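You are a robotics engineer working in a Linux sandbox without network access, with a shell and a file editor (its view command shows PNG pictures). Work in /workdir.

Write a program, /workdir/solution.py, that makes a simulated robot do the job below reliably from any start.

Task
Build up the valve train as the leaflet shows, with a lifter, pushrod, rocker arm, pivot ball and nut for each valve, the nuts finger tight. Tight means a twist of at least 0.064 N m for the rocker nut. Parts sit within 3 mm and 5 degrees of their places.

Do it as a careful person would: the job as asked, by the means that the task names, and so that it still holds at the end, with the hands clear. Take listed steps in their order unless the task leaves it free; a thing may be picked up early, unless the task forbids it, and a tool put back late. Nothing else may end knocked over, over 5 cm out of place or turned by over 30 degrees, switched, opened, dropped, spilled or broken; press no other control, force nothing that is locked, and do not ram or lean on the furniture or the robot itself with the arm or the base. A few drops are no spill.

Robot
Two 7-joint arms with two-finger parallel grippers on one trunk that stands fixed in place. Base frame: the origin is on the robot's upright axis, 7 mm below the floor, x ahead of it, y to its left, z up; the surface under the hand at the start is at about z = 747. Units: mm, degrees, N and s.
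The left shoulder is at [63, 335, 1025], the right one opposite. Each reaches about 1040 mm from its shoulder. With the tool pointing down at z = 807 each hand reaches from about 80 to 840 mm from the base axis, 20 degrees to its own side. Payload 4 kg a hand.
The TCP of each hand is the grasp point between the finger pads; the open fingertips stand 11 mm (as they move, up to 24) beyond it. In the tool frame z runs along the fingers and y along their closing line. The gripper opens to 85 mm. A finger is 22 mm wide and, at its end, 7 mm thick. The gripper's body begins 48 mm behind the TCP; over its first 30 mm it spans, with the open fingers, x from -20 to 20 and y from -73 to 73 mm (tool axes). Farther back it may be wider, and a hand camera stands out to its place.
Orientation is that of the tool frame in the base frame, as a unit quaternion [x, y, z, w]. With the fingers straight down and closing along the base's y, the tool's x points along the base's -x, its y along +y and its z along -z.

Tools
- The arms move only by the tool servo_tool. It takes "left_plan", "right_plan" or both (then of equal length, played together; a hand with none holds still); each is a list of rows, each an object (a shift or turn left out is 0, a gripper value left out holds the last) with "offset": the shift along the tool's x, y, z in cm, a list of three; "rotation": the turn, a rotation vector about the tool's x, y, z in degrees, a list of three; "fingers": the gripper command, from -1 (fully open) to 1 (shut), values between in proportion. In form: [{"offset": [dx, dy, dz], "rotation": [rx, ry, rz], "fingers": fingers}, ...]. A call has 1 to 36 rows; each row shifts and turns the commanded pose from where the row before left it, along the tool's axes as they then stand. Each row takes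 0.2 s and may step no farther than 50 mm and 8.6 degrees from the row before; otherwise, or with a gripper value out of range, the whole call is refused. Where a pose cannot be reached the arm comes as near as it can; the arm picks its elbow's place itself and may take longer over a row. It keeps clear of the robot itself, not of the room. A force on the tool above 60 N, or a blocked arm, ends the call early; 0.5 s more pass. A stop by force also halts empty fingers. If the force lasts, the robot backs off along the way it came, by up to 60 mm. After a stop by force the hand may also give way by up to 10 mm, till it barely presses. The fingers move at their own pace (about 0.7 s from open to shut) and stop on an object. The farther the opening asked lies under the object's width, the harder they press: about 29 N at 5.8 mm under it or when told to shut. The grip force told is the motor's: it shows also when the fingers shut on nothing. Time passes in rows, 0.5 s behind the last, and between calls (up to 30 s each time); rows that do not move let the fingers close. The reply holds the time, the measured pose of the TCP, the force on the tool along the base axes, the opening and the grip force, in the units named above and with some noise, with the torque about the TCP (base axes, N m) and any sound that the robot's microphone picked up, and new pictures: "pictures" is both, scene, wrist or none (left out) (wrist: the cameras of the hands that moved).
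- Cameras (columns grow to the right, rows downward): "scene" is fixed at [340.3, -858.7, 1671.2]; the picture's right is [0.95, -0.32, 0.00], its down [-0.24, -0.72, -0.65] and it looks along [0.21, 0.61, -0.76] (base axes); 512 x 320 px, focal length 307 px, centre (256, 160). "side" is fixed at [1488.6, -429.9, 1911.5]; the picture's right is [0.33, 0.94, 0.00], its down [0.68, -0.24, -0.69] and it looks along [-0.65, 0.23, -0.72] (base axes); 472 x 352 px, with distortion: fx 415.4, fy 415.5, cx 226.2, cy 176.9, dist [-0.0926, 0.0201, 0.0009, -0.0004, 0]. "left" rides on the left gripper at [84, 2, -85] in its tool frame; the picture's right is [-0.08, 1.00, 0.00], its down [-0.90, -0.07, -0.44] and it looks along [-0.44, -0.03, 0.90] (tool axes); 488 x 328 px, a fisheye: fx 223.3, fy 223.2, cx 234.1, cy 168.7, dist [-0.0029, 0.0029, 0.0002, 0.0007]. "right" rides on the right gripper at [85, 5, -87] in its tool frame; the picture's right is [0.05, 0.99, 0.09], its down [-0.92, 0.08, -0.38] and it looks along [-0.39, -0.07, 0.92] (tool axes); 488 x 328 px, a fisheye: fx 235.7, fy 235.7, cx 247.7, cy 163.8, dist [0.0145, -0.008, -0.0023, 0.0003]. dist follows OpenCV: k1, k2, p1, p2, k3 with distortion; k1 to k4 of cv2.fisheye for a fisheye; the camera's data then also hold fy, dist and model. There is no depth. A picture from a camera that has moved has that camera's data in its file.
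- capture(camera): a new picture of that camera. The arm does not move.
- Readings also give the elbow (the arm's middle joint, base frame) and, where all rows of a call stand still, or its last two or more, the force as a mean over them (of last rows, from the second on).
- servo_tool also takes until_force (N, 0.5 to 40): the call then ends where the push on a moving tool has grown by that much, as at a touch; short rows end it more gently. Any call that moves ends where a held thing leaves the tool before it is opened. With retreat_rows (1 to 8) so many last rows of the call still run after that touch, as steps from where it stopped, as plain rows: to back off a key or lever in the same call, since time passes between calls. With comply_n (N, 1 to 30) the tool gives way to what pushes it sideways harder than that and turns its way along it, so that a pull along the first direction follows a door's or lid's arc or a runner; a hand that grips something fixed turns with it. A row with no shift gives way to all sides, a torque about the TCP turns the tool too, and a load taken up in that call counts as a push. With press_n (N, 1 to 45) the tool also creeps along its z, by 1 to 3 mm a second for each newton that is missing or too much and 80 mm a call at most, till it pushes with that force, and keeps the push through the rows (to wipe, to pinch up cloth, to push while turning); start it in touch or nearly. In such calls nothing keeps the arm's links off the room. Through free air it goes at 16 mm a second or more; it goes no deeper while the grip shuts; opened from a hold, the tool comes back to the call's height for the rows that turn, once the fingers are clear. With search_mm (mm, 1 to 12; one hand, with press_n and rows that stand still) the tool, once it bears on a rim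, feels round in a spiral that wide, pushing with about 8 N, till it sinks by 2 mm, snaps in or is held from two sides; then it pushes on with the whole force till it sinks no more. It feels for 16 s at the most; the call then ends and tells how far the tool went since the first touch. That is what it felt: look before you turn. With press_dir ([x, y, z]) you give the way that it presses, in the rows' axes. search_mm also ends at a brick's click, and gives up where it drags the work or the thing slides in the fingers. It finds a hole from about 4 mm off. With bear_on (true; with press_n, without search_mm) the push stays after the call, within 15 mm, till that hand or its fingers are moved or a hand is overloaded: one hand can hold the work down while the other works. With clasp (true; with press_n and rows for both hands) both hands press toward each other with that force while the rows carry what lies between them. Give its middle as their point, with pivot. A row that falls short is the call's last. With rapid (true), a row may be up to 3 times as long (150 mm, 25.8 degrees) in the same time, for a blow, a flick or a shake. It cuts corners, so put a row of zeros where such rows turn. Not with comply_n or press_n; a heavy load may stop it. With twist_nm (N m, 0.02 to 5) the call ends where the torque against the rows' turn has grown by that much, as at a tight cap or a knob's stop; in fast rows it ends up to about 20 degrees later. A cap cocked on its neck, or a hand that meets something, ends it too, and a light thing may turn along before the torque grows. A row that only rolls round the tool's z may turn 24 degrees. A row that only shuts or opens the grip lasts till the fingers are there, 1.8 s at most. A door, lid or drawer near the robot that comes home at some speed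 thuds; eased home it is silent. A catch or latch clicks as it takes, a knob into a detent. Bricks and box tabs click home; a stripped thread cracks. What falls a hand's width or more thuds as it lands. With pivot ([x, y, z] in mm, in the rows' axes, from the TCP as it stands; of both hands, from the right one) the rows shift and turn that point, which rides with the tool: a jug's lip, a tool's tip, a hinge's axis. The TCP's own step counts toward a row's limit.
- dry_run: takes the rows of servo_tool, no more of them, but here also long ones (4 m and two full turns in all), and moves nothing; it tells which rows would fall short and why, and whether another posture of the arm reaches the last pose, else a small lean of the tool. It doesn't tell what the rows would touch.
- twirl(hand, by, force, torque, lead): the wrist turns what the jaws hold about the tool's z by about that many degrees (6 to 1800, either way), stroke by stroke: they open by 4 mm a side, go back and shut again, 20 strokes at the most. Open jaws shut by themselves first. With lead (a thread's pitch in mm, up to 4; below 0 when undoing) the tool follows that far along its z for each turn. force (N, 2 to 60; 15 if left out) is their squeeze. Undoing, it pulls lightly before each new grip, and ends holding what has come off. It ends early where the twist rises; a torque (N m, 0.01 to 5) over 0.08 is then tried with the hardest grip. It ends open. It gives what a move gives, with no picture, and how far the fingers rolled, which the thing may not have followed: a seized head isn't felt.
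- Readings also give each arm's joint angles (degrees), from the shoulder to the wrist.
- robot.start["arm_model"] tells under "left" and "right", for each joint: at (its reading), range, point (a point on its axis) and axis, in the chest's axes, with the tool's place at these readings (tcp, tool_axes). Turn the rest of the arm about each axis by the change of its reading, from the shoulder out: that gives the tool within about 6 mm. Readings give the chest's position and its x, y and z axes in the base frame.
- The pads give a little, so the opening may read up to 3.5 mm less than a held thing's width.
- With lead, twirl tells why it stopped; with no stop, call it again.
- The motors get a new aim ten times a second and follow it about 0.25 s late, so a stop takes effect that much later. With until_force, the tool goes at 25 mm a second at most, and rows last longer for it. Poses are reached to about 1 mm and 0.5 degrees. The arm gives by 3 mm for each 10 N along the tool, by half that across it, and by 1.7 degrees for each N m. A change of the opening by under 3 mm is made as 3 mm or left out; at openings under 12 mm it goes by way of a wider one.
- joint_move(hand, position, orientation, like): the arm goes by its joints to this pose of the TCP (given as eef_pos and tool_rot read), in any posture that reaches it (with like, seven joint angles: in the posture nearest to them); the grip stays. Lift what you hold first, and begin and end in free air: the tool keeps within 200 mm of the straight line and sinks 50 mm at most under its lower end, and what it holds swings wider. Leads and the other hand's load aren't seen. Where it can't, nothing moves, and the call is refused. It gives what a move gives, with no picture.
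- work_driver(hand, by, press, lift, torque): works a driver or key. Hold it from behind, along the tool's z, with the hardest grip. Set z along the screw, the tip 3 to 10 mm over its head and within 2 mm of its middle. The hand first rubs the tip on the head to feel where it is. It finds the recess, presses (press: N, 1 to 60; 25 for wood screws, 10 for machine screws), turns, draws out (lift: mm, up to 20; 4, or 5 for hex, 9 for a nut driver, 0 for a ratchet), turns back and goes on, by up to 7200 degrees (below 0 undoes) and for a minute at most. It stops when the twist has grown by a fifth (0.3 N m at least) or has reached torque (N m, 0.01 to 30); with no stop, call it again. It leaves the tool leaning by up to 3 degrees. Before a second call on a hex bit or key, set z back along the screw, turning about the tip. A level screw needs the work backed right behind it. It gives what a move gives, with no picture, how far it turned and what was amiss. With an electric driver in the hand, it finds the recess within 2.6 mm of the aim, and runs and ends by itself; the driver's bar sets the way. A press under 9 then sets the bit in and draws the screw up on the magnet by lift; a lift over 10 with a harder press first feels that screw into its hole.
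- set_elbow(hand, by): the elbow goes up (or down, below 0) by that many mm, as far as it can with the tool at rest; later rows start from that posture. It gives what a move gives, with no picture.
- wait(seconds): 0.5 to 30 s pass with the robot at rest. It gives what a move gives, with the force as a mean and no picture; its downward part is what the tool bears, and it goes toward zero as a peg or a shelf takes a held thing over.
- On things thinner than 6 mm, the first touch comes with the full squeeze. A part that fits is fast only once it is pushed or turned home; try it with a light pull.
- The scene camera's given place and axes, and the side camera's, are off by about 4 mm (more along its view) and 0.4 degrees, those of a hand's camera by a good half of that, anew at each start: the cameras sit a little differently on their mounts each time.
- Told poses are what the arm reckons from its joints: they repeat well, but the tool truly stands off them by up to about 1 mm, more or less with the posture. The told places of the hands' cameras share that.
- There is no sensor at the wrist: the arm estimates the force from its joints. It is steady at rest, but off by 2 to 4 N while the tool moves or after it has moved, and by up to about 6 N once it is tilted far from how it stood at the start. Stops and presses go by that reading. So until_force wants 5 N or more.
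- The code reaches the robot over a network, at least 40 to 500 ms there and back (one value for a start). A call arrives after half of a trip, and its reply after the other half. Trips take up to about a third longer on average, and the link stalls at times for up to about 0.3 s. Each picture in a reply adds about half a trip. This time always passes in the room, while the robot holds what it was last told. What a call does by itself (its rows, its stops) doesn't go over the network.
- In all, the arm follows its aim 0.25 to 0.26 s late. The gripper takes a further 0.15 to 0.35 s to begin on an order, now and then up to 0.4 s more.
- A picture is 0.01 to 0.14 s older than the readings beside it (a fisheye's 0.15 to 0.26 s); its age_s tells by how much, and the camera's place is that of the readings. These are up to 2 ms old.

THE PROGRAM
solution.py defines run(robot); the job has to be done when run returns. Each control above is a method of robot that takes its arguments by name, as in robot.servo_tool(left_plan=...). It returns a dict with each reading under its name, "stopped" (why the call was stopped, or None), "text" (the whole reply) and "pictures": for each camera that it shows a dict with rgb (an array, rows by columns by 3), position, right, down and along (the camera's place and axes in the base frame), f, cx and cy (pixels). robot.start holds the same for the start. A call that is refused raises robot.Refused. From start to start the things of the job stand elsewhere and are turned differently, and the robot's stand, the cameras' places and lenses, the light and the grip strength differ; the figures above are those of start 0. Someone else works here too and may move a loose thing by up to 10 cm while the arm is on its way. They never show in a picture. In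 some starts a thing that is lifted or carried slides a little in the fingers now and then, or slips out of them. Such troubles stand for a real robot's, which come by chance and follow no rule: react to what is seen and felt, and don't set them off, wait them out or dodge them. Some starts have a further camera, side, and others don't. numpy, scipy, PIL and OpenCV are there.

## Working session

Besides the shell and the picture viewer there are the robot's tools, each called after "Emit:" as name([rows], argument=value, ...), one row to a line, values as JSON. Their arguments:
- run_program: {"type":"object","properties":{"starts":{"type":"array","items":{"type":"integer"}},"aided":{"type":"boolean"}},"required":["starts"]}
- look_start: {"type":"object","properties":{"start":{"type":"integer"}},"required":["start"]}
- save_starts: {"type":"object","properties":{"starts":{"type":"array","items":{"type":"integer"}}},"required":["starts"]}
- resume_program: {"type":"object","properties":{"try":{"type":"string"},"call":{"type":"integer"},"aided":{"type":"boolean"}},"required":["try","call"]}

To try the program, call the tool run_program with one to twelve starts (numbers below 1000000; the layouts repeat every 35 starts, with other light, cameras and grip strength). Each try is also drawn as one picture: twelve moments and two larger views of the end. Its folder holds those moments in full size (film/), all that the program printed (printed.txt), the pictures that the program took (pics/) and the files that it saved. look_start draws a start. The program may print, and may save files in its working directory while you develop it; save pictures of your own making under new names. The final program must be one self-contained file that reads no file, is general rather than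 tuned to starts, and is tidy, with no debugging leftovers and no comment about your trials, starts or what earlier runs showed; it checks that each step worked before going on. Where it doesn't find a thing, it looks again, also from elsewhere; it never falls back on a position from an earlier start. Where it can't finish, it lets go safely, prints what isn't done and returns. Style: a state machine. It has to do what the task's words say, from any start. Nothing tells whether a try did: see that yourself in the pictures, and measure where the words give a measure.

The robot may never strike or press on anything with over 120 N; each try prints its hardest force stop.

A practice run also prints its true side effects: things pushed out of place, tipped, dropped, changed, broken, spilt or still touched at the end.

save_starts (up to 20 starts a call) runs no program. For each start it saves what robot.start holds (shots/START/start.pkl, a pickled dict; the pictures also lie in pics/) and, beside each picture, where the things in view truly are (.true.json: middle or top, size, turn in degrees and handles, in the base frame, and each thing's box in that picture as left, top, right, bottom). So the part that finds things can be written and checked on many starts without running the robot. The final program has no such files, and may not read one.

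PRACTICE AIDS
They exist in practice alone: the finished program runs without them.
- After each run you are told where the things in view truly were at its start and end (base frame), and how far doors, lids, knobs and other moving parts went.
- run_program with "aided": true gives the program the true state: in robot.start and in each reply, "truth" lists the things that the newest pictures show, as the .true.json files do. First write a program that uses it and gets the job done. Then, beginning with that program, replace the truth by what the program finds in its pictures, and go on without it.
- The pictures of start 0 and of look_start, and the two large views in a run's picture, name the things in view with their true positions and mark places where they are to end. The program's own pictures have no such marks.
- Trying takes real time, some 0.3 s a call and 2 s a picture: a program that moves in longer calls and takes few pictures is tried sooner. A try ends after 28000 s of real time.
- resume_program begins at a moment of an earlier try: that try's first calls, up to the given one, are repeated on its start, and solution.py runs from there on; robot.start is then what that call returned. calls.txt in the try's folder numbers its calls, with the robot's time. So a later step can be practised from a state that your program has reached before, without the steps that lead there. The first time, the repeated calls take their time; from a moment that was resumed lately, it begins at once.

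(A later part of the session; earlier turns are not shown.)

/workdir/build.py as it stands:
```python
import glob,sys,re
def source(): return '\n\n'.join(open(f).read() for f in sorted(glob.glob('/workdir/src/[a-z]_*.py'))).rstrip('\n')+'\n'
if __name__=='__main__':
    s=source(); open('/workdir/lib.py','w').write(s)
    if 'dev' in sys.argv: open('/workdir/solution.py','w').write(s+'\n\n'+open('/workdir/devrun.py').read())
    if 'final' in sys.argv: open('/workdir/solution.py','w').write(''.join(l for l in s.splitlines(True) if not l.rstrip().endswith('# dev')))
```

```bash
cd /workdir && cat src/i_planning.py src/k_job.py
```

```text
# ---------------------------------------------------------------------------- planning

PAD_HALF_WIDTH, TIP_CLEARANCE, HOVER, PUSH_RISE, STEEPEST = 11.0, 1.5, 45.0, 16.0, 60


@dataclass
class Fitting:
    """How a kind of part is held and where it goes; poses are those for a valve at y = 0."""
    pinches: list
    symmetries: np.ndarray
    seat: np.ndarray
    stations: list


def pinches(points, directions, width, cost=0.0):
    """Ways to pinch a part, as (point between the pads, closing line, width, cost)."""
    return [(point, direction, width, cost) for point in points for direction in directions]


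def fitting(ways, symmetries, seat, hover, release):
    return Fitting(ways, symmetries, seat, [shift(hover * Z) @ seat, shift(release * Z) @ seat])


def pushrod_at(lean, lift=0.0):
    return shift(BORE_X, 0, 76.3 + lift) @ turn(lean * Y) @ shift(0, 0, 66.4)


def fittings():
    around, either_end = polygon(0, 0, 0, 1, 24), np.concatenate([spins(24), spins(24) @ turn(180 * Y)])
    return {
        LIFTER: fitting(pinches([17 * Z], around, 21.5) + pinches([-17 * Z], around[::2], 21.5, 30),
                        spins(24), shift(BORE_X, 0, 54.2), 42, 7),
        PUSHROD: Fitting(pinches([60 * Z, -60 * Z], around, 7.9), either_end, pushrod_at(16),
                         [pushrod_at(4, 20), pushrod_at(4), pushrod_at(14, 1)]),
        ROCKER: fitting(pinches([Z - 4 * X], (Y, -Y), 26.3) + pinches([Z - 16 * X, Z + 10 * X], (Y, -Y), 26.3, 8)
                        + pinches([2 * Z - 29 * X, 2 * Z + 27 * X], (Y, -Y), 26.3, 20)
                        + pinches([7 * Z - 4 * X], (Y, -Y), 26.3, 5) + pinches([-5 * X], (Z, -Z), 18.2)
                        + pinches(box((-5.5,), (-12, 12), (6,)), (Y, -Y), 2.3, 25),
                        spins(1), shift(5.6, 0, 209), 41, 0),
        BALL: fitting(pinches([3.5 * Z], around, 19.5), spins(24), shift(0, 0, 208), 38, 19),
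        NUT: fitting(pinches([3 * Z, -3 * Z], around[::4], 16.2) + pinches([3 * Z, -3 * Z], around[2::4], 18.7, 4)
                     + pinches([0 * Z], (Z, -Z), 24.4, 10), either_end, shift(0, 0, 227), 28, 10),
    }


FITTINGS = fittings()


@dataclass
class Plan:
    """Which hand takes a part, how, and to which valve; with no valve it is only set down or pushed aside."""
    cost: float
    arm: Arm
    part: Part
    tool: np.ndarray
    width: float
    opening: int
    valve: int = None
    push: np.ndarray = None

    @property
    def held(self):
        return Part(self.part.kind, inverse(self.tool) @ self.part.pose)

    def over(self, share=1.0):
        return hover_over(self.tool, share) if self.push is None else hover_over(self.tool, share, PUSH_RISE)


def hover_over(tool, share=1.0, rise=4.0):
    """The tool's pose so far along the way back from a part, which begins with a rise."""
    return shift(min(7.5 * share, 1) * rise * Z) @ tool @ shift(0, 0, -HOVER * share)


def on_valve(engine, valve, pose):
    return engine @ shift(0, VALVE_YS[valve], 0) @ pose


def grasps(part, rolls):
    """Tool poses that pinch the part above the ground it lies on, with their widths and costs."""
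    pitch, aside, short = box(range(-STEEPEST, STEEPEST + 1, 5), (-6, -3, 0, 3, 6, 8), (-3, 0, 3)).T
    pitches = np.array([turn(angle * Y) for angle in pitch])
    sine, cosine = np.abs(pitches[:, 0, 2]), pitches[:, 2, 2]
    tools, widths, costs = [np.zeros((0, 4, 4))], [[]], [[]]
    for (point, direction, width, cost), roll in itertools.product(FITTINGS[part.kind].pinches, rolls):
        point, across = apply(part.pose, point), unit(part.pose[:3, :3] @ direction)
        upright = frame(point, across, across[2] * across - Z) @ turn(roll * X)
        width = width * scale_of(part.pose) + 0.15 * abs(roll)
        if abs(across[2]) < 0.55 and width < OPEN - 5 and point[2] > part.centre[2] - 12:
            height = point[2] - part.bottom - TIP_CLEARANCE - abs(upright[2, 1]) * (width / 2 + 10)
            depth = (height - (PAD_HALF_WIDTH - aside) * sine) / cosine
            depth = np.where(short < 0, depth, np.minimum(depth, 9)) - short
            inset = np.minimum(depth, PAD_HALF_WIDTH - np.abs(aside))
            poses = upright @ pitches
            poses[:, :3, 3] += ((np.where(pitch < 0, -1, 1) * aside)[:, None] * poses[:, :3, 0]
                                + (depth - tip_reach(width))[:, None] * poses[:, :3, 2])
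            cost += lean_cost(poses) + 0.8 * (9 - inset) ** 2 + 0.3 * np.abs(aside) + 60 * abs(upright[2, 1])
            usable = (inset > 1.5) & (depth <= 9)
            tools.append(poses[usable])
            costs.append(cost[usable])
            widths.append(np.full(usable.sum(), width))
    return map(np.concatenate, (tools, widths, costs))


def fingertips(tools, gaps):
    """For each tool pose and opening, the middles of both fingertips."""
    middles = tools[..., :3, 3] + tip_reach(gaps)[..., None] * tools[..., :3, 2]
    return np.array([middles + side * gaps[..., None] * tools[..., :3, 1] for side in (-0.5, 0.5)])


def lean_cost(tools):
    return 0.004 * np.degrees(np.arccos(np.clip(-tools[:, 2, 2], -1, 1))) ** 2


def seatings(bench, arm, held, width, valves, margin=3.0):
    """The ways in which a held part can go to a seat, as (cost, valve, the part's turn), best first."""
    ways = FITTINGS[held.kind]
    choices = list(itertools.product(valves, ways.symmetries))
    tools = np.array([on_valve(bench.engine, valve, ways.stations) @ spin for valve, spin in choices])
    tools = tools @ inverse(held.pose)
    strain = arm.strain(tools).reshape(len(tools), -1).max(1)
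    askew = 1 - np.abs(tools[:, 0, :3, 1] @ unit(bench.engine[:3, 1]))
    costs = 12 * strain + lean_cost(tools[:, 0]) + (60 if held.kind is PUSHROD else 8) * askew
    costs += 15 * (held.kind is PUSHROD) * (tools[:, 0, :3, 0] @ bench.engine[:3, 0] > 0)
    possible = (strain < 1.1 - 0.05 * margin) & (tools[:, 0, 2, 2] < -0.2)
    order = np.argsort(costs)
    for batch in np.split(order[possible[order]], [2, 40])[:2]:
        for station in range(len(ways.stations)):
            batch = batch[bench.leaves(margin, arm, tools[batch, station], hand_balls(round(width + 10)))]
        yield from ((costs[i], *choices[i]) for i in batch if arm.can_glide(tools[i]))


def resting_turn(held):
    """The tool's turn for setting a held part down, and the tilt that the part is then left with."""
    axis = unit(held.pose[:3, 2])
    up = unit(axis[2] * axis - Z + 1e-3 * X) if held.kind in (PUSHROD, NUT) else axis
    lean = angle_between(up, -Z)
    hinge = unit(np.cross(up, -Z) + 1e-6 * Y)
    return turn(180 * Y) @ turn(min(lean, STEEPEST) * hinge), max(lean - STEEPEST, 0)


def free_grasps(bench, arm, part, rolls):
    """Plans for the grasps that the arm can reach and has room for, cheapest first."""
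    tools, widths, costs = grasps(part, rolls)
    strain = np.maximum(arm.strain(tools), arm.strain(hover_over(tools)))

    def with_slack(slack, margin, extra):
        openings = np.minimum(np.round(widths + slack), OPEN)
        tips = fingertips(tools, openings)
        repeats = sum(np.exp(-((tips - spot) ** 2).sum(-1) / 15).sum(0) for spot in bench.fingerprints)
        totals = costs + extra + 12 * strain + 25 * repeats
        order = np.argsort(totals)
        trials = [(shift((margin + 1) * way), 0, 0.3) for way in polygon(0, 0, 0, 1, 5)]
        trials += [(np.eye(4), share, margin) for share in (1, 0.15, 0.4, 0.7)]
        for batch in np.split(order[strain[order] < 0.95], 8 * 2 ** np.arange(13)):
            free = np.ones(len(batch), bool)
            for opening, (error, share, room) in itertools.product(set(openings[batch]), trials):
                tried = free & (openings[batch] == opening)
                free[tried] = bench.leaves(room, arm, error @ hover_over(tools[batch[tried]], share), hand_balls(opening))
            yield from (Plan(totals[i], arm, part, tools[i], widths[i], openings[i]) for i in batch[free])

    return heapq.merge(with_slack(16, 4, 0), with_slack(8, 3, 12), with_slack(7, 0.5, 35), key=lambda plan: plan.cost)


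def direct_plan(bench, arm, part, valves):
    """The cheapest way for this arm to take the part straight to one of the valves; None if there is none."""
    best, tried = None, set()
    for plan in free_grasps(bench, arm, part, (0,)):
        if best and plan.cost > best.cost - 3:
            break
        alike = *(8 * plan.held.pose[:3, 2]).round(), part.kind is ROCKER and plan.held.pose[1, 1].round()
        if alike not in tried and plan.width > 5:
            tried.add(alike)
            for extra, valve, _ in itertools.islice(seatings(bench, arm, plan.held, plan.width, valves), 1):
                if best is None or plan.cost + extra < best.cost:
                    best = replace(plan, cost=plan.cost + extra, valve=valve)
    return best


def shifting_plan(bench, arm, part):
    """The cheapest way for this arm to take the part and set it down the right way up; None if there is none."""
    best = None
    for plan in itertools.islice(free_grasps(bench, arm, part, (0, -12, 12, -24, 24)), 3000):
        if best and plan.cost >= best.cost:
            break
        plan.cost += 2 * resting_turn(plan.held)[1]
        if best is None or plan.cost < best.cost:
            best = plan
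    return best


def pushes(part, way):
    """Tool poses in which the shut fingers stand just behind a part, with their costs."""
    leans = np.vstack([0 * Z, *(polygon(0, 0, 0, 7 * step, 8 * step) for step in range(1, 8))])
    tools = np.concatenate([turn(lean) @ frame(0 * Z, way, -Z) @ spins(24) for lean in leans])
    axes = frame(0 * Z, way, Z)[:3, :3]
    tips = box((-11, 0, 11), (-6.5, 6.5), tip_reach(0) - np.arange(0, 16, 5)) @ tools[:, :3, :3].swapaxes(1, 2) @ axes
    corners = apply(part.pose, part.kind.shape.corners) @ axes
    lowest = tips[..., 2].min(1)
    ahead = np.where(tips[..., 2] < lowest[:, None] + np.ptp(corners[:, 2]) - 2, tips[..., 1], -np.inf)
    face = np.where(ahead > ahead.max(1, keepdims=True) - 2, tips[..., 0], np.nan)
    left, right = np.nanmin(face, 1), np.nanmax(face, 1)
    behind = corners[:, 0].mean(), corners[:, 1].min() - 5, part.bottom + TIP_CLEARANCE
    tools[:, :3, 3] = (behind - np.column_stack([(left + right) / 2, ahead.max(1), lowest])) @ axes.T
    costs = lean_cost(tools) + 22 - right + left
    asides = np.array([0, -4, 4, -8, 8])
    return (np.concatenate([shift(aside * axes[:, 0]) @ tools for aside in asides]),
            (costs + 8 * np.maximum(np.abs(asides[:, None]) + 6 - (right - left) / 2, 0)).ravel())


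def pushing_plan(bench, arm, part):
    """The cheapest push with this arm's shut fingers to where the part can be taken; None if there is none."""
    without, hand = copy.copy(bench), hand_balls(0)
    without.loose = [other for other in bench.loose if other is not part]
    ways, plans = polygon(0, 0, 0, 1, 8) @ rigid(bench.engine)[:3, :3].T, []
    for length, way in itertools.product((35, 70, 120), ways):
        track = np.concatenate([part.core + along * way + 2 * Z for along in range(0, length + 1, 5)])
        if without.room(track, np.zeros(len(track))).min() < 1 or distance_from(*bench.table.top, track).max() > -20:
            continue
        tools, costs = pushes(part, way)
        free = np.maximum(arm.strain(hover_over(tools, 1, PUSH_RISE)), arm.strain(shift(length * way) @ tools)) < 0.95
        for along in np.linspace(0, length, 8):
            free[free] = without.leaves(1.5, arm, shift(along * way + Z) @ tools[free], hand)
        for share in 1, 0.5, 0.15, 0.05:
            free[free] = bench.leaves(1.5, arm, hover_over(tools[free], share, PUSH_RISE), hand)
        moved = Part(part.kind, shift(length * way) @ part.pose)
        moved.pose = shift(sunk(bench.table, moved) * Z) @ moved.pose
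        if free.any() and next(free_grasps(without, arm, moved, (0,)), None):
            best = np.where(free, costs, np.inf).argmin()
            plans.append(Plan(costs[best] + length / 2, arm, part, tools[best], 0, 0, push=length * way))
    return min(plans, key=lambda plan: plan.cost, default=None)
# ---------------------------------------------------------------------------- the job


class State(enum.Enum):
    LOCATE = enum.auto()
    SURVEY = enum.auto()
    RECOUNT = enum.auto()
    CHOOSE = enum.auto()
    INSPECT = enum.auto()
    PUSH = enum.auto()
    PICK = enum.auto()
    SET_DOWN = enum.auto()
    FIT = enum.auto()
    VERIFY = enum.auto()
    REGRIP = enum.auto()
    TIGHTEN = enum.auto()
    RECOVER = enum.auto()
    FINISH = enum.auto()
    END = enum.auto()


class Job:
    """The state machine: each state is a method that gives the next state."""

    MOST_LAPS, MOST_FIT_TRIES, MOST_SETBACKS = 6, 4, 12

    def __init__(self, robot):
        self.link = Link(robot)
        self.arms = [Arm(self.link, side) for side in ("right", "left")]
        self.bench = self.target = self.plan = None
        self.views = [View(robot.start["pictures"]["scene"], Mount()), *(arm.first_view for arm in self.arms)]
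        self.laps = self.setbacks = self.fit_tries = 0
        self.slack_nuts = set()

    def run(self, state=State.LOCATE):
        while state is not State.END:
            try:
                note(state.name, job=self)  # dev
                state = getattr(self, state.name.lower())()
            except Trouble as trouble:
                print(f"{state.name}: {trouble}")
                self.setbacks += 1
                if isinstance(trouble, NoWay):
                    self.bench.cramped = True
                state = State.RECOVER if self.setbacks <= self.MOST_SETBACKS + 3 else State.FINISH

    def open_valves(self, kind):
        return [valve for valve in range(len(VALVE_YS)) if (kind, valve) not in self.bench.fitted]

    def wanted(self):
        return {kind: len(self.open_valves(kind)) for kind in KINDS if self.open_valves(kind)}

    def record(self, kind, valve, part):
        """Notes that this part, or none, sits in a valve's seat for its kind."""
        self.bench.fitted.pop((kind, valve), None)
        self.slack_nuts.discard(valve if kind is NUT else None)
        if part:
            self.bench.fitted[kind, valve] = part
            if kind is NUT:
                self.slack_nuts.add(valve)

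    def employ(self, arm):
        """Parks the other arm, so that only one is ever over the table."""
        if arm is not self.arm:
            self.bench.travel(self.arm, [parked(self.bench, self.arm)])
            self.arm = arm
        return arm

    def plan_for(self, part):
        for planner in functools.partial(direct_plan, valves=self.open_valves(part.kind)), shifting_plan, pushing_plan:
            plans = [plan for arm in self.arms if (plan := planner(self.bench, arm, part))]
            if plans:
                return min(plans, key=lambda plan: plan.cost + 8 * (plan.arm is not self.arm))
        return None

    def locate(self):
        """Finds the engine roughly in the pictures at hand."""
        self.bench = Bench(spot_engine(self.views, TABLE_HEIGHT)[0])
        for arm in self.arms:
            arm.swing(parked(self.bench, arm))
        return State.SURVEY

    def survey(self):
        """Looks over the whole table for the engine, the trays and the parts still wanted."""
        bench = self.bench
        views = [view for arm in self.arms for view in tour(bench, self.employ(arm), self.laps)]
        self.laps += 1
        if bench.table is None:
            self.views = self.views[:3] + views[self.laps % 3::3]
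            views += [arm.first_view for arm in self.arms]
            measure_bench(bench, views)
        elif len(trays := find_trays(views, bench.engine)) >= len(bench.table.trays):
            bench.table.trays = trays
        take_stock(bench, views, self.wanted())
        return State.RECOUNT if self.setbacks and self.plan else State.CHOOSE

    def recount(self):
        """Looks at the row of seats being filled: a lost part may have dropped into one, or upset another."""
        kind = self.plan.part.kind
        for valve in self.open_valves(NUT) if kind is NUT else range(len(VALVE_YS)):
            part = seated(self.bench, kind, valve)
            arm = self.employ(min(self.arms, key=lambda arm: np.linalg.norm(arm.shoulder - self.bench.engine[:3, 3])))
            there = any(seen_in_place(view, part) for view in seat_views(self.bench, arm, part))
            self.record(kind, valve, part if there else None)
        return State.CHOOSE

    def choose(self):
        """Picks what comes next, in the leaflet's order."""
        if self.setbacks > self.MOST_SETBACKS or not (self.wanted() or self.slack_nuts):
            return State.FINISH
        if self.slack_nuts:
            return State.TIGHTEN
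        parts = of_kind(next(iter(self.wanted())), self.bench.loose + self.bench.hunches)
        if not parts:
            return State.SURVEY if self.laps < self.MOST_LAPS else State.FINISH
        self.target = max(parts, key=lambda part: (min(part.score, SURE), part is self.target, abs(part.centre[1])))
        return State.INSPECT

    def inspect(self):
        """Measures the chosen part from near by, and plans how to take it."""
        bench, guess = self.bench, self.target
        plan = self.plan_for(guess) if guess in bench.loose and guess.score > LIKELY else None
        arm = plan.arm if plan else min(self.arms, key=lambda arm: np.linalg.norm(arm.shoulder - guess.centre))
        try:
            views = close_views(bench, self.employ(arm), guess.centre)
        except NoWay:
            if guess in bench.loose:
                raise
            return State.CHOOSE
        finally:
            (bench.loose if guess in bench.loose else bench.hunches).remove(guess)
        found = search(bench, views, guess.kind, guess.centre, 20)
        if found and np.linalg.norm(found[0].centre - guess.centre) > 8:
            found = search(bench, views, guess.kind, found[0].centre, 25)
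        note("inspect", guess.kind.name, guess.centre, "%.2f" % guess.score, [(p.centre - guess.centre, round(p.score, 2)) for p in found[:2]],  # dev
             shot=(views[0], (found or [guess])[0]), shot2=(views[1], (found or [guess])[0]))  # dev
        if not found or found[0].score < min(0.6, 0.68 - 0.04 * self.laps):
            known = len(bench.loose)
            found = search(bench, views, guess.kind, guess.centre, 130, 3)
            bench.loose = sift(bench.loose + [part for part in found if part.score > SURE])
            note("wide", [(p.centre, round(p.score, 2)) for p in found])  # dev
            vanished = guess.score >= SURE and len(bench.loose) <= known
            return State.SURVEY if vanished and not self.laps else State.CHOOSE
        self.target = cup_on_top(bench, arm, found[0], views) if guess.kind is LIFTER else found[0]
        bench.loose = [part for part in bench.loose if not part.overlaps(self.target)] + [self.target]
        plan = self.plan_for(self.target)
        if plan is None:
            self.target.score = min(guess.score, SURE) - 0.1
            raise NoWay(f"no way to take the {guess.kind.name}")
        note("plan", describe(plan))  # dev
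        self.plan = plan
        return State.PICK if plan.push is None else State.PUSH

    def push(self):
        """Pushes a part out of a place that leaves the fingers no room."""
        self.employ(self.plan.arm)
        push_aside(self.bench, aim(self.bench, self.plan))
        self.target.pose = shift(self.plan.push) @ self.target.pose
        self.setbacks += 1
        return State.CHOOSE

    def pick(self):
        self.employ(self.plan.arm)
        take(self.bench, aim(self.bench, self.plan))
        self.bench.loose.remove(self.target)
        self.fit_tries = 0
        lift(self.bench, self.plan)
        inject(self)  # dev
        return State.SET_DOWN if self.plan.valve is None else State.FIT

    def set_down(self):
        """Lays the held part where it can be taken afresh."""
        kind = self.arm.held.kind
        seats = [seated(self.bench, kind, valve).centre for valve in self.open_valves(kind)]
        taker = min(self.arms, key=lambda arm: np.linalg.norm(seats - arm.shoulder, axis=1).min())
        self.target = set_down(self.bench, self.arm, taker)
        self.bench.loose.append(self.target)
        back_off(self.bench, self.arm)
        self.setbacks += 1
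        return State.CHOOSE

    def fit(self):
        self.fit_tries += 1
        part = fit(self.bench, self.arm, self.plan.valve, self.plan.width, upset=self.fit_tries > 1)
        self.plan = replace(self.plan, part=part, tool=self.arm.pose, opening=round(self.arm.gap))
        self.target = seated(self.bench, part.kind, self.plan.valve)
        if part.kind is NUT:
            self.target.pose = self.target.pose @ turn(heading((inverse(self.target.pose) @ part.pose)[:3, 0]) * Z)
        self.record(part.kind, self.plan.valve, self.target)
        return State.VERIFY

    def verify(self):
        """Looks whether the part just put on sits right; a nut that stays doubtful is judged by tightening it."""
        part = self.target
        with contextlib.suppress(Trouble):
            back_off(self.bench, self.arm)
        views = []
        for view in itertools.chain([self.bench.look(self.arm)], seat_views(self.bench, self.arm, part)):
            if seen_in_place(view, part):
                return self.progress()
            views.append(view)
        if part.kind is LIFTER and cup_shows(views, part) < 0:
            self.plan.part = self.plan.part.flipped
        print(f"VERIFY: the {part.kind.name} does not show in its place")
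        self.setbacks += 1
        return State.CHOOSE if part.kind is NUT and self.fit_tries > 1 else State.REGRIP

    def regrip(self):
        """Takes a part that has not gone home again where it was let go."""
        plan, stations = self.plan, FITTINGS[self.target.kind].stations
        self.arm.open_to(plan.opening)
        try:
            self.bench.travel(self.arm, [plan.over()])
            take(self.bench, plan)
        except Trouble as trouble:
            print(f"REGRIP: {trouble}")
            return State.SURVEY
        finally:
            self.record(self.target.kind, plan.valve, None)
        self.arm.move(shift((stations[0] - stations[-1])[2, 3] * Z) @ self.arm.pose, step=4)
        return self.next_with_held()

    def tighten(self):
        """Turns a nut finger tight, and feels whether it has gone all the way down."""
        valve = min(self.slack_nuts)
        nut, seat = self.bench.fitted[NUT, valve], on_valve(self.bench.engine, valve, FITTINGS[NUT].seat)
        grips = [(cost + 10 * (arm is not self.arm), arm, grip)
                 for arm in self.arms for cost, grip in nut_grips(arm, nut)]
        if not grips:
            raise Trouble("no hand can reach the nut from above")
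        _, arm, grip = min(grips, key=lambda choice: choice[0])
        note("lean %.0f" % angle_between(grip[:3, 2], -Z), arm.side)  # dev
        tight = run_down(self.bench, self.employ(arm), grip)
        proud = feel_top(arm, seat)
        nut.pose = shift(max(proud, 0) * Z) @ seat
        if proud < -5:
            self.record(NUT, valve, None)
            raise Trouble("there is no nut on the stud")
        if proud > 3 or not tight:
            raise Trouble("the nut is not down and tight")
        self.slack_nuts.remove(valve)
        return self.progress()

    def progress(self):
        self.laps, self.setbacks, self.bench.cramped = 0, 0, False
        return State.CHOOSE

    def next_with_held(self):
        worth_trying = self.fit_tries < self.MOST_FIT_TRIES and self.setbacks <= self.MOST_SETBACKS
        return State.FIT if self.plan.valve is not None and worth_trying else State.SET_DOWN

    def recover(self):
        """Gets clear after a step went wrong; if the held part is gone, the whole table is looked over again."""
        arm, lost = self.arm, False
        if arm.held:
            arm.open_to(0)
            if lost := not grips_width(arm, self.plan.width):
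                let_go(arm, max(arm.gap, self.plan.width))
        with contextlib.suppress(Trouble):
            back_off(self.bench, arm)
        if self.bench.table is None:
            return State.LOCATE if self.laps < self.MOST_LAPS else State.FINISH
        if arm.held:
            return self.next_with_held()
        return State.SURVEY if lost or self.setbacks % 4 == 0 else State.CHOOSE

    def finish(self):
        """Lets go of what is held, clears the hands and tells what is left undone."""
        arm = self.arm
        with contextlib.suppress(Trouble):
            if arm.held:
                arm.feel(shift((self.bench.table_z - arm.pose[2, 3]) * Z) @ arm.pose, 4, 8)
                let_go(arm, arm.gap)
                back_off(self.bench, arm)
        with contextlib.suppress(Trouble):
            self.bench.travel(arm, [parked(self.bench, arm)])
        for kind, count in self.wanted().items():
            print(f"Not done: {count} x {kind.name} not put on")
        for valve in self.slack_nuts:
            print(f"Not done: the nut of valve {valve + 1} is not tight")
        return State.END


def run(robot):
    Job(robot).run()
```

```bash
cd /workdir && cat src/j_steps.py; python build.py dev
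```

```text
# ---------------------------------------------------------------------------- single steps

TABLE_HEIGHT, THREAD_PITCH, FINGER_TIGHT = 740, 1.5, 0.11


def parked(bench, arm):
    side = np.sign(arm.shoulder[1])
    place = arm.shoulder + 420 * bearing(65 * side)
    return frame((*place[:2], bench.table_z + 400), bearing(65 * side - 90), -Z)


def tour(bench, arm, lap):
    """Pictures of this arm's half of the table; later laps look from nearer and from elsewhere."""
    side = np.sign(arm.shoulder[1])
    ys = (0, 210, 420) if lap == 0 else (10 + 50 * (lap % 2), 190, 330, 470)
    front, back = (-170, 110) if lap == 0 else (-130 - 50 * (lap % 2), 70 + 70 * (lap % 2))
    stops = [((x, side * y, 0), 300 if lap else 410, -Z, -X) for x, row in ((front, ys), (back, ys[::-1])) for y in row]
    stops += [((0, 0, 170), 250, (0.5, -0.4 * side, -1), -side * Y), ((0, 0, 170), 250, (0.2, 0, -1), side * Y)]
    views = []
    for target, *how in stops:
        with contextlib.suppress(Trouble):
            views.append(bench.look_at(arm, apply(rigid(bench.engine), target), *how))
    return views


def measure_bench(bench, views):
    """Measures the engine, the cameras' mounts and the table from pictures taken with open fingers."""
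    for mount in {view.mount for view in views}:
        mount.correct(spot_pads([view for view in views if view.mount is mount]))
    for view in views:
        mask_fingers(view, OPEN)
    engine = calibrate(views, bench.engine, (10, 8, 6, 4, 3, 2, 2, 1.5))
    note("engine", engine[:3, 3], "s%.3f" % scale_of(engine), agreement(views, ENGINE, engine))  # dev
    if agreement(views, ENGINE, engine) < 0.5:
        raise Trouble("the engine does not show clearly")
    bench.engine, bench.table = engine, Table(views, engine)


def take_stock(bench, views, wanted):
    """Notes where the wanted parts lie, and other places worth a look, among them where parts lay before."""
    for view in views:
        view.screens = bench.table.screens
    found = find_parts(views, bench.table, wanted) if wanted else []
    earlier = [replace(part, score=0.6) for part in bench.loose if part.score > SURE]
    bench.loose, bench.hunches = [], []
    for kind, count in wanted.items():
        parts = sift(of_kind(kind, found + earlier))
        bench.loose += parts[:count]
        bench.hunches += parts[count:count + 5]
    note("found", [(p.kind.name[:3], round(p.score, 2)) for p in found if p.score < 0.7], len(found))  # dev


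def close_views(bench, arm, place):
    """Two near pictures of a place, from either side of the line to the engine."""
    local = apply(inverse(bench.engine), place)
    inward = unit((apply(bench.engine, np.clip(local, *np.transpose(BLOCK))) - place) * (1, 1, 0) + 1e-3 * X)
    aside = np.cross(Z, inward)
    aside *= np.sign(aside @ (place - arm.pose[:3, 3]))
    return [bench.look_at(arm, place, 185, 0.33 * (inward + way * aside) - Z) for way in (1, -1)]


def cup_on_top(bench, arm, lifter, views):
    """The lifter with its ends told apart; one that lies is looked at from both ends."""
    axis = unit(lifter.pose[:3, 2])
    for end in (1, -1) if abs(axis[2]) < 0.7 else ():
        with contextlib.suppress(NoWay):
            views = [*views, bench.look_at(arm, lifter.centre, 185, end * axis - Z)]
    note("cup", "%.2f" % cup_shows(views, lifter), shot=(views[-1], lifter), shot2=(views[-2], lifter))  # dev
    return lifter if cup_shows(views, lifter) >= 0 else lifter.flipped


def search(bench, views, kind, place, radius, count=1):
    """The parts of a kind that near pictures show about a place."""
    cells = bench.table.cells(2.5)
    cells = cells[np.linalg.norm((cells - place)[:, :2], axis=1) < radius]
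    fixed = find_in_fixtures(views, bench.table, cells, [kind])
    lying = find_lying([view.halved() for view in views], bench.table, cells, {kind: count}, fixed)
    lying = [polished(views, bench.table, part) for part in lying]
    return sift(settled(bench.table, part) for part in fixed + [p for p in lying if not out_of_place(bench.table, p, 2)])


def seen_again(view, part):
    """The part as one more picture shows it, shifted and turned on its ground."""
    offsets = box(np.arange(-5, 5.1, 0.7), np.arange(-5, 5.1, 0.7), (0,))
    scores = likeness([view], part.kind, part.pose, offsets) - 0.02 * np.linalg.norm(offsets, axis=1)
    near = Part(part.kind, shift(offsets[scores.argmax()]) @ part.pose)
    return refine([view], near, (2, 1.5), (1, 1, 0.01, 0.01, 0.01, 3))


def seen_in_hand(view, held, upset):
    """The held part, slid and swivelled between the pads if a picture clearly shows it so.

    A part is likeliest to sag; only one that may have been upset is sought far from how it was taken.
    """
    def swivelled(angle):
        return turn_about(17 * Z, angle * Y) @ held.pose

    play, travel = (1.0, 0) if held.kind is PUSHROD else (2.5, 7.2)
    slides = box(np.arange(-travel, travel + 0.1, 0.6), (0,), np.arange(-travel, travel + 0.1, 0.9))
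    swivels = np.arange(-90, 90.1, play) if upset else np.arange(-15, 15.1, play / 2)
    moves = slides @ view.tool[:3, :3].T
    scores = np.array([likeness([view], held.kind, view.tool @ swivelled(angle), moves) for angle in swivels])
    change = np.hypot(np.linalg.norm(moves * np.where(moves * Z < 0, 0.45, 1), axis=1), 0.8 * swivels[:, None] / play)
    doubt = 0.13 * np.minimum(change, change ** 2)
    i, j = np.unravel_index((scores - (0.5 * np.tanh(2 * doubt) if upset else doubt)).argmax(), scores.shape)
    note("in hand", slides[j, ::2], swivels[i], "%.2f" % scores[i, j])  # dev
    if scores[i, j] < 0.18 and not upset:
        raise Trouble(f"the {held.kind.name} does not show in the fingers as it was taken")
    return Part(held.kind, shift(slides[j]) @ swivelled(swivels[i]), scores[i, j]) if scores[i, j] > 0.6 else held


def engine_offset(bench, view, held=None):
    """How this one picture shows the engine shifted, which is the arm's own error in this posture."""
    def sights(values):
        return [(view, ENGINE, inverse(view.pose) @ shift(values) @ bench.engine)]

    view.screens = [(part.kind.shape, part.pose) for part in bench.fitted.values()]
    view.screens += [(held.kind.shape, view.tool @ held.pose)] if held else []
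    offset = align(sights, np.zeros(3), (0.7, 0.7, 0.4), (3, 2, 2))
    note("engine offset", offset)  # dev
    return shift(offset)


def grips_width(arm, width):
    return 0.85 * width - 3.5 < arm.gap < 1.16 * width + 1.5


def check_grip(arm, width):
    if not grips_width(arm, width):
        raise Trouble(f"the fingers stand {arm.gap:.0f} mm apart on a part {width:.0f} mm wide")


@contextlib.contextmanager
def retreating(arm, pose, gap):
    """Should the step go wrong, sets the fingers to this gap and draws the tool back to this pose."""
    try:
        yield
    except Trouble:
        with contextlib.suppress(Trouble):
            arm.open_to(gap)
            arm.move(pose, step=10)
        raise


def aim(bench, plan):
    """Goes over the planned part, and gives the plan as a last look corrects it."""
    arm, part = plan.arm, plan.part
    arm.open_to(plan.opening)
    bench.travel(arm, [plan.over()])
    view = bench.look(arm)
    seen = seen_again(view, part)
    note("hover", seen.centre - part.centre, "%.2f" % seen.score, shot=(view, seen))  # dev
    bench.fingerprints += list(fingertips(plan.tool, np.array(plan.opening)))
    if seen.score < DOUBTFUL:
        if plan.push is not None:
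            return plan
        raise Trouble(f"the {part.kind.name} is no longer where it was")
    steepness = 0 if part.bottom < part.centre[2] - 50 else unit(view.eye - part.centre)[2] ** 2
    slant = unit((view.eye - part.centre) * (1, 1, 0))
    moved = seen.centre - part.centre
    moved = shift(moved - (1 - steepness) * (moved @ slant) * slant)
    return replace(plan, part=Part(part.kind, moved @ part.pose), tool=moved @ plan.tool)


def reach_down(bench, plan):
    """Lowers the fingers to the planned pose, setting its height by touch if it is near the ground, and gives it."""
    arm, tool, drop, lower = plan.arm, plan.tool, bench.drop(plan.tool, plan.opening), 0.0
    arm.move(plan.over(0.8))
    blocked = arm.feel(plan.over(0.12), 5, 8)
    if drop < 3 and not blocked:
        arm.settle(shift(3 * Z) @ tool)
        if arm.feel(shift(-(drop + 4) * Z) @ tool):
            lower = tool[2, 3] - drop - arm.pose[2, 3]
    note("touch", "%.1f %.1f" % (drop, lower), blocked)  # dev
    if blocked or lower < -3:
        raise Trouble(f"the fingers met something above the {plan.part.kind.name}")
    tool = shift(-lower * Z) @ tool
    arm.settle(tool)
    return tool


def take(bench, plan):
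    """Goes down to the planned part and shuts the fingers on it."""
    arm = plan.arm
    with retreating(arm, plan.over(), plan.opening):
        tool = reach_down(bench, plan)
        error = (inverse(arm.pose) @ tool)[:3, 3] * (1, 0, 1)
        arm.open_to(0)
        note("gap %.1f of %.1f" % (arm.gap, plan.width), arm.reading("contact_force"))  # dev
        check_grip(arm, plan.width)
    arm.held = Part(plan.part.kind, shift(error) @ plan.held.pose)


def lift(bench, plan):
    """Lifts the part just taken off the ground or out of its sleeve."""
    arm, axis = plan.arm, plan.part.pose[:3, 2]
    if plan.part.kind is not PUSHROD:
        arm.move(shift(10 * Z) @ arm.pose, step=10)
    elif abs(axis[2]) > 0.8:
        arm.move(shift(42 * axis * np.sign(axis[2])) @ arm.pose, step=10)
    else:
        arm.move(arm.drawn_in(shift(150 * Z) @ arm.pose), step=10)
        view = bench.look(arm)
        check_grip(arm, plan.width)
        arm.held = seen_in_hand(view, arm.held, True)
        note("lifted", shot=(view, Part(arm.held.kind, view.tool @ arm.held.pose)))  # dev


def push_aside(bench, plan):
    """Sets the shut fingers behind the planned part and pushes it along the ground."""
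    arm = plan.arm
    with retreating(arm, plan.over(), 0):
        tool = reach_down(bench, plan)
    arm.feel(shift(plan.push) @ tool, 4, 10)
    note("pushed", arm.pose[:3, 3] - tool[:3, 3])  # dev
    arm.move(shift(Z - 3 * unit(plan.push)) @ arm.pose, hover_over(arm.pose, 1, PUSH_RISE), step=10)


def low_stops(bench, arm, goal):
    """Tool poses just above the table on the way to a high goal, from which a part would not fall far; best first."""
    sink = Part(arm.held.kind, goal @ arm.held.pose).bottom - bench.table_z - 45
    offsets = np.vstack([polygon(0, 0, -sink, radius, 16) for radius in (90, 130, 170)])
    poses = np.array([shift(offset) @ goal for offset in offsets])
    before, after, direct = (np.linalg.norm((a - b)[..., :2, 3], axis=-1)
                             for a, b in ((poses, arm.pose), (poses, goal), (goal, arm.pose)))
    useful = (sink > 100) & (before < direct) & (after < direct - 40) & (arm.strain(poses) < 0.9)
    for i in np.argsort(before + 1.5 * after):
        if useful[i] and bench.clearance(arm, poses[i], arm.hand)[0] >= TRAVEL_MARGIN - 1:
            yield poses[i]


def bring(bench, arm, valve, width, upset):
    """Brings the held part over its seat, and gives the tool's poses for putting it there."""
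    stations = on_valve(bench.engine, valve, FITTINGS[arm.held.kind].stations)
    options = itertools.islice(seatings(bench, arm, arm.held, width, [valve], 1.0), 5)
    goals = [stations[0] @ spin @ inverse(arm.held.pose) for _, _, spin in options]
    for stop in itertools.islice(low_stops(bench, arm, goals[0]) if goals else (), 3):
        if bench.route(arm, stop):
            bench.travel(arm, [stop])
            break
    stations = stations @ inverse(stations[0]) @ bench.travel(arm, goals) @ arm.held.pose
    view = bench.look(arm)
    check_grip(arm, width)
    arm.held = seen_in_hand(view, arm.held, upset)
    offset = engine_offset(bench, view, arm.held)
    note("over seat", shot=(view, Part(arm.held.kind, view.tool @ arm.held.pose), offset @ bench.engine))  # dev
    tools = offset @ stations @ inverse(arm.held.pose)
    if np.linalg.norm(rotation_between(arm.pose, tools[0])) > 10:
        raise Trouble(f"the {arm.held.kind.name} has turned in the fingers")
    arm.settle(tools[0])
    return tools


def slip_on(arm, goal, beyond, leeway):
    """Lowers the held part into its bore or over its stud, feeling round if it bears too soon."""
    def height():
        return arm.pose[2, 3] - goal[2, 3]

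    arm.feel(goal, 1.5)
    note("lowered", arm.pose[:3, 3] - goal[:3, 3], arm.reading("contact_force"))  # dev
    for width in 3, 5:
        if height() > leeway:
            arm.follow([], rest=3, press_n=7, search_mm=width, press_dir=list(-arm.pose[2, :3]))
            note("searched", arm.pose[:3, 3] - goal[:3, 3], arm.reading("contact_force"), str(arm.link.readings["stopped"])[30:70])  # dev
    if height() > leeway:
        raise Trouble(f"the {arm.held.kind.name} does not go down")
    if height() > beyond + 3:
        arm.feel(shift(-height() * Z) @ arm.pose, 1.5, 8)


def stand_in_cup(arm, above, upright, leaning):
    """Feels the pushrod's foot into the lifter's cup and leans the rod into its guide."""
    for aside in 0, 7, -7, 14, -14:
        error = shift(aside * bearing(heading(above[:3, 1]) + 90))
        if aside:
            arm.move(shift((above - arm.pose)[2, 3] * Z) @ arm.pose, error @ above, step=8)
        touched = arm.feel(error @ shift(-10 * Z) @ upright, 1.5)
        height = arm.pose[2, 3] - upright[2, 3]
        note("foot", touched, arm.pose[:3, 3] - upright[:3, 3], arm.reading("contact_force"))  # dev
        if touched and (-2.5 if aside else -5) < height < 5:
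            arm.move(shift(Z) @ arm.pose, shift(height * Z) @ leaning, step=4)
            return
    raise Trouble("the pushrod's foot missed the lifter's cup")


def back_off(bench, arm):
    """Draws the hand up or back, whichever leaves more room."""
    ways = [arm.drawn_in(pose) for pose in (shift(30 * Z) @ arm.pose, arm.pose @ shift(0, 0, -30))]
    rooms = [bench.clearance(arm, glide(arm.pose, way, 8)[1:], hand_balls(round(arm.gap))).min() for way in ways]
    arm.move(ways[np.minimum(rooms, 3).argmax()], step=10)


def let_go(arm, width):
    """Opens the fingers; gives the part as it was last held."""
    part = Part(arm.held.kind, arm.pose @ arm.held.pose, SURE)
    arm.open_to(width + 10)
    arm.held = None
    return part


def fit(bench, arm, valve, width, upset):
    """Puts the held part in its place, and gives it as it was last held."""
    kind = arm.held.kind
    tools = bring(bench, arm, valve, width, upset)
    with retreating(arm, tools[0], 0):
        if kind is PUSHROD:
            stand_in_cup(arm, *tools)
        else:
            beyond, leeway = {LIFTER: (0, 19), ROCKER: (3, 11), BALL: (0, 3), NUT: (4, 7.5)}[kind]
            slip_on(arm, shift(-beyond * Z) @ tools[1], beyond, leeway)
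    return let_go(arm, width)


def seated(bench, kind, valve):
    """A part as it sits once it has been put on."""
    ways = FITTINGS[kind]
    return Part(kind, on_valve(bench.engine, valve, ways.stations[-1] if kind is NUT else ways.seat), SURE)


def seat_views(bench, arm, part):
    """Slanting pictures of a part on the engine, each taken only when it is asked for."""
    for side in 0.3, -0.3:
        with contextlib.suppress(Trouble):
            yield bench.look_at(arm, part.centre, 200, rigid(bench.engine)[:3, :3] @ (0.6, side, -1))


def seen_in_place(view, part):
    """Whether the picture shows the part just where it should be."""
    turns = spins(24)[:4] if part.kind is NUT else spins(1)
    fits = [refine([view], Part(part.kind, part.pose @ spin), (3, 2), (1, 1, 1, 1, 1, 3)) for spin in turns]
    seen = best_first(fits)[0]
    note("seated", "%.2f" % seen.score, seen.centre - part.centre, rotation_between(part.pose, seen.pose), shot=(view, part))  # dev
    right_way_up = part.kind is not LIFTER or cup_shows([view], seen) > 0.05
    return right_way_up and seen.score > 0.42 and np.linalg.norm(seen.centre - part.centre) < 4


def free_spots(bench, arm, taker):
    """Tool poses that set the held part down on bare table within easy reach of the taker, best first."""
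    spots_ = bench.table.cells(30, 70)
    around = np.vstack([polygon(0, 0, 22, 25, 6), polygon(0, 0, 22, 55, 12), polygon(0, 0, 90, 90, 16)])
    room = bench.room((spots_[:, None] + around).reshape(-1, 3), np.full(len(spots_) * len(around), 20.0))
    spots_ = spots_[(room.reshape(len(spots_), -1).min(1) > 0) & (spots_[:, 2] < bench.table_z + 1)]
    tool = resting_turn(arm.held)[0]
    lying = Part(arm.held.kind, tool @ arm.held.pose)
    fingers = hand_balls(round(arm.gap + 10))
    lowest = min(lying.bottom, (apply(tool, fingers[:, :3])[:, 2] - fingers[:, 3]).min())
    turns = spins(12) @ shift(*-lying.centre[:2], 6 - lowest) @ tool
    tools = np.array([shift(spot) @ turns for spot in spots_]).reshape(-1, 4, 4)
    probes = np.array([turn(180 * Y) @ turn(35 * bearing(way)) for way in range(0, 360, 90)])
    awkward = [np.minimum(*(taker.strain(shift(spot + 30 * Z) @ probes @ spin) for spin in spins(2))).mean()
               for spot in spots_]
    strain = arm.strain(tools)
    costs = np.linalg.norm(tools[:, :3, 3] - arm.pose[:3, 3], axis=1) + 400 * np.repeat(awkward, 12) + 100 * strain
    costs += 0.5 * np.abs(arm.postures(tools)[2] - arm.joints).max(1)
    for i in np.argsort(costs):
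        if strain[i] < 0.9 and bench.clearance(arm, tools[i], fingers)[0] > 5:
            yield tools[i]


def set_down(bench, arm, taker):
    """Lays the held part on the table, as nearly the right way up as the hand allows."""
    above = bench.travel(arm, free_spots(bench, arm, taker))
    arm.feel(shift(-16 * Z) @ above)
    arm.move(shift(0.7 * Z) @ arm.pose)
    return let_go(arm, arm.gap + 4)


def nut_grips(arm, nut):
    """Tool poses from which this arm can turn the nut, each with its cost, best first."""
    grip = frame(nut.centre + 3 * Z, nut.pose[:3, 0], -Z) @ spins(6)
    hinge = bearing(heading(nut.centre - arm.shoulder) - 90)
    leans = np.repeat(np.arange(9), len(grip))
    grips = np.concatenate([turn_about(grip[0, :3, 3], lean * hinge) @ grip for lean in range(9)]) @ shift(-17 * Z)
    strain, rolls = arm.strain(grips @ shift(-20 * Z)), np.abs(arm.postures(grips)[2][:, 6])
    costs = 20 * strain + 4 * leans + 0.1 * rolls
    return [(costs[i], grips[i]) for i in np.argsort(costs) if strain[i] < 1.05 and rolls[i] < 60]


def run_down(bench, arm, grip):
    """Turns a nut down its stud from this tool pose, and tells whether it came finger tight."""
    scale = scale_of(bench.engine)
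    arm.open_to(30 * scale)
    bench.travel(arm, [grip @ shift(-22 * Z)])
    grip = engine_offset(bench, arm.look()) @ grip
    above = grip @ shift(-20 * Z)
    arm.settle(above)
    with retreating(arm, above, 30 * scale):
        if arm.feel(grip, 4, 8):
            raise Trouble("the fingers met something on their way round the nut")
        arm.settle(grip)
        for _ in range(6):
            reply = arm.link.call("twirl", hand=arm.side, by=720, lead=THREAD_PITCH * scale, torque=FINGER_TIGHT)
            note("twirl", reply["fingers rolled"], arm.pose[:3, 3] - grip[:3, 3], arm.joints.round(), reply["stopped"])  # dev
            if reply["stopped"]:
                break
    arm.move(shift((above - arm.pose)[:3, 3]) @ arm.pose, step=10)
    return "torque asked for" in str(reply["stopped"])


def feel_top(arm, seat):
    """How far the shut fingers feel the top of a nut above where it is when the nut is on this seat."""
    def proud():
        return apply(arm.pose, tip_reach(0) * Z)[2] - apply(seat, NUT.shape.high)[2]

    arm.open_to(0)
    above = arm.pose
    arm.feel(above @ shift((proud() + 7) * Z))
    height = proud()
    note("nut top", "%.1f" % height)  # dev
    arm.move(above, step=10)
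    return height
```

```bash
cd /workdir && ls inject.* && python build.py dev && tail -3 solution.py && ls runs | tail -3
```

```text
inject.off
        else: ROBOT=devlog.Logged(robot); Job(ROBOT).run()
    except Exception: traceback.print_exc(file=sys.stdout)
    sys.stdout=out
023_start3
023_start5
023_start9
```

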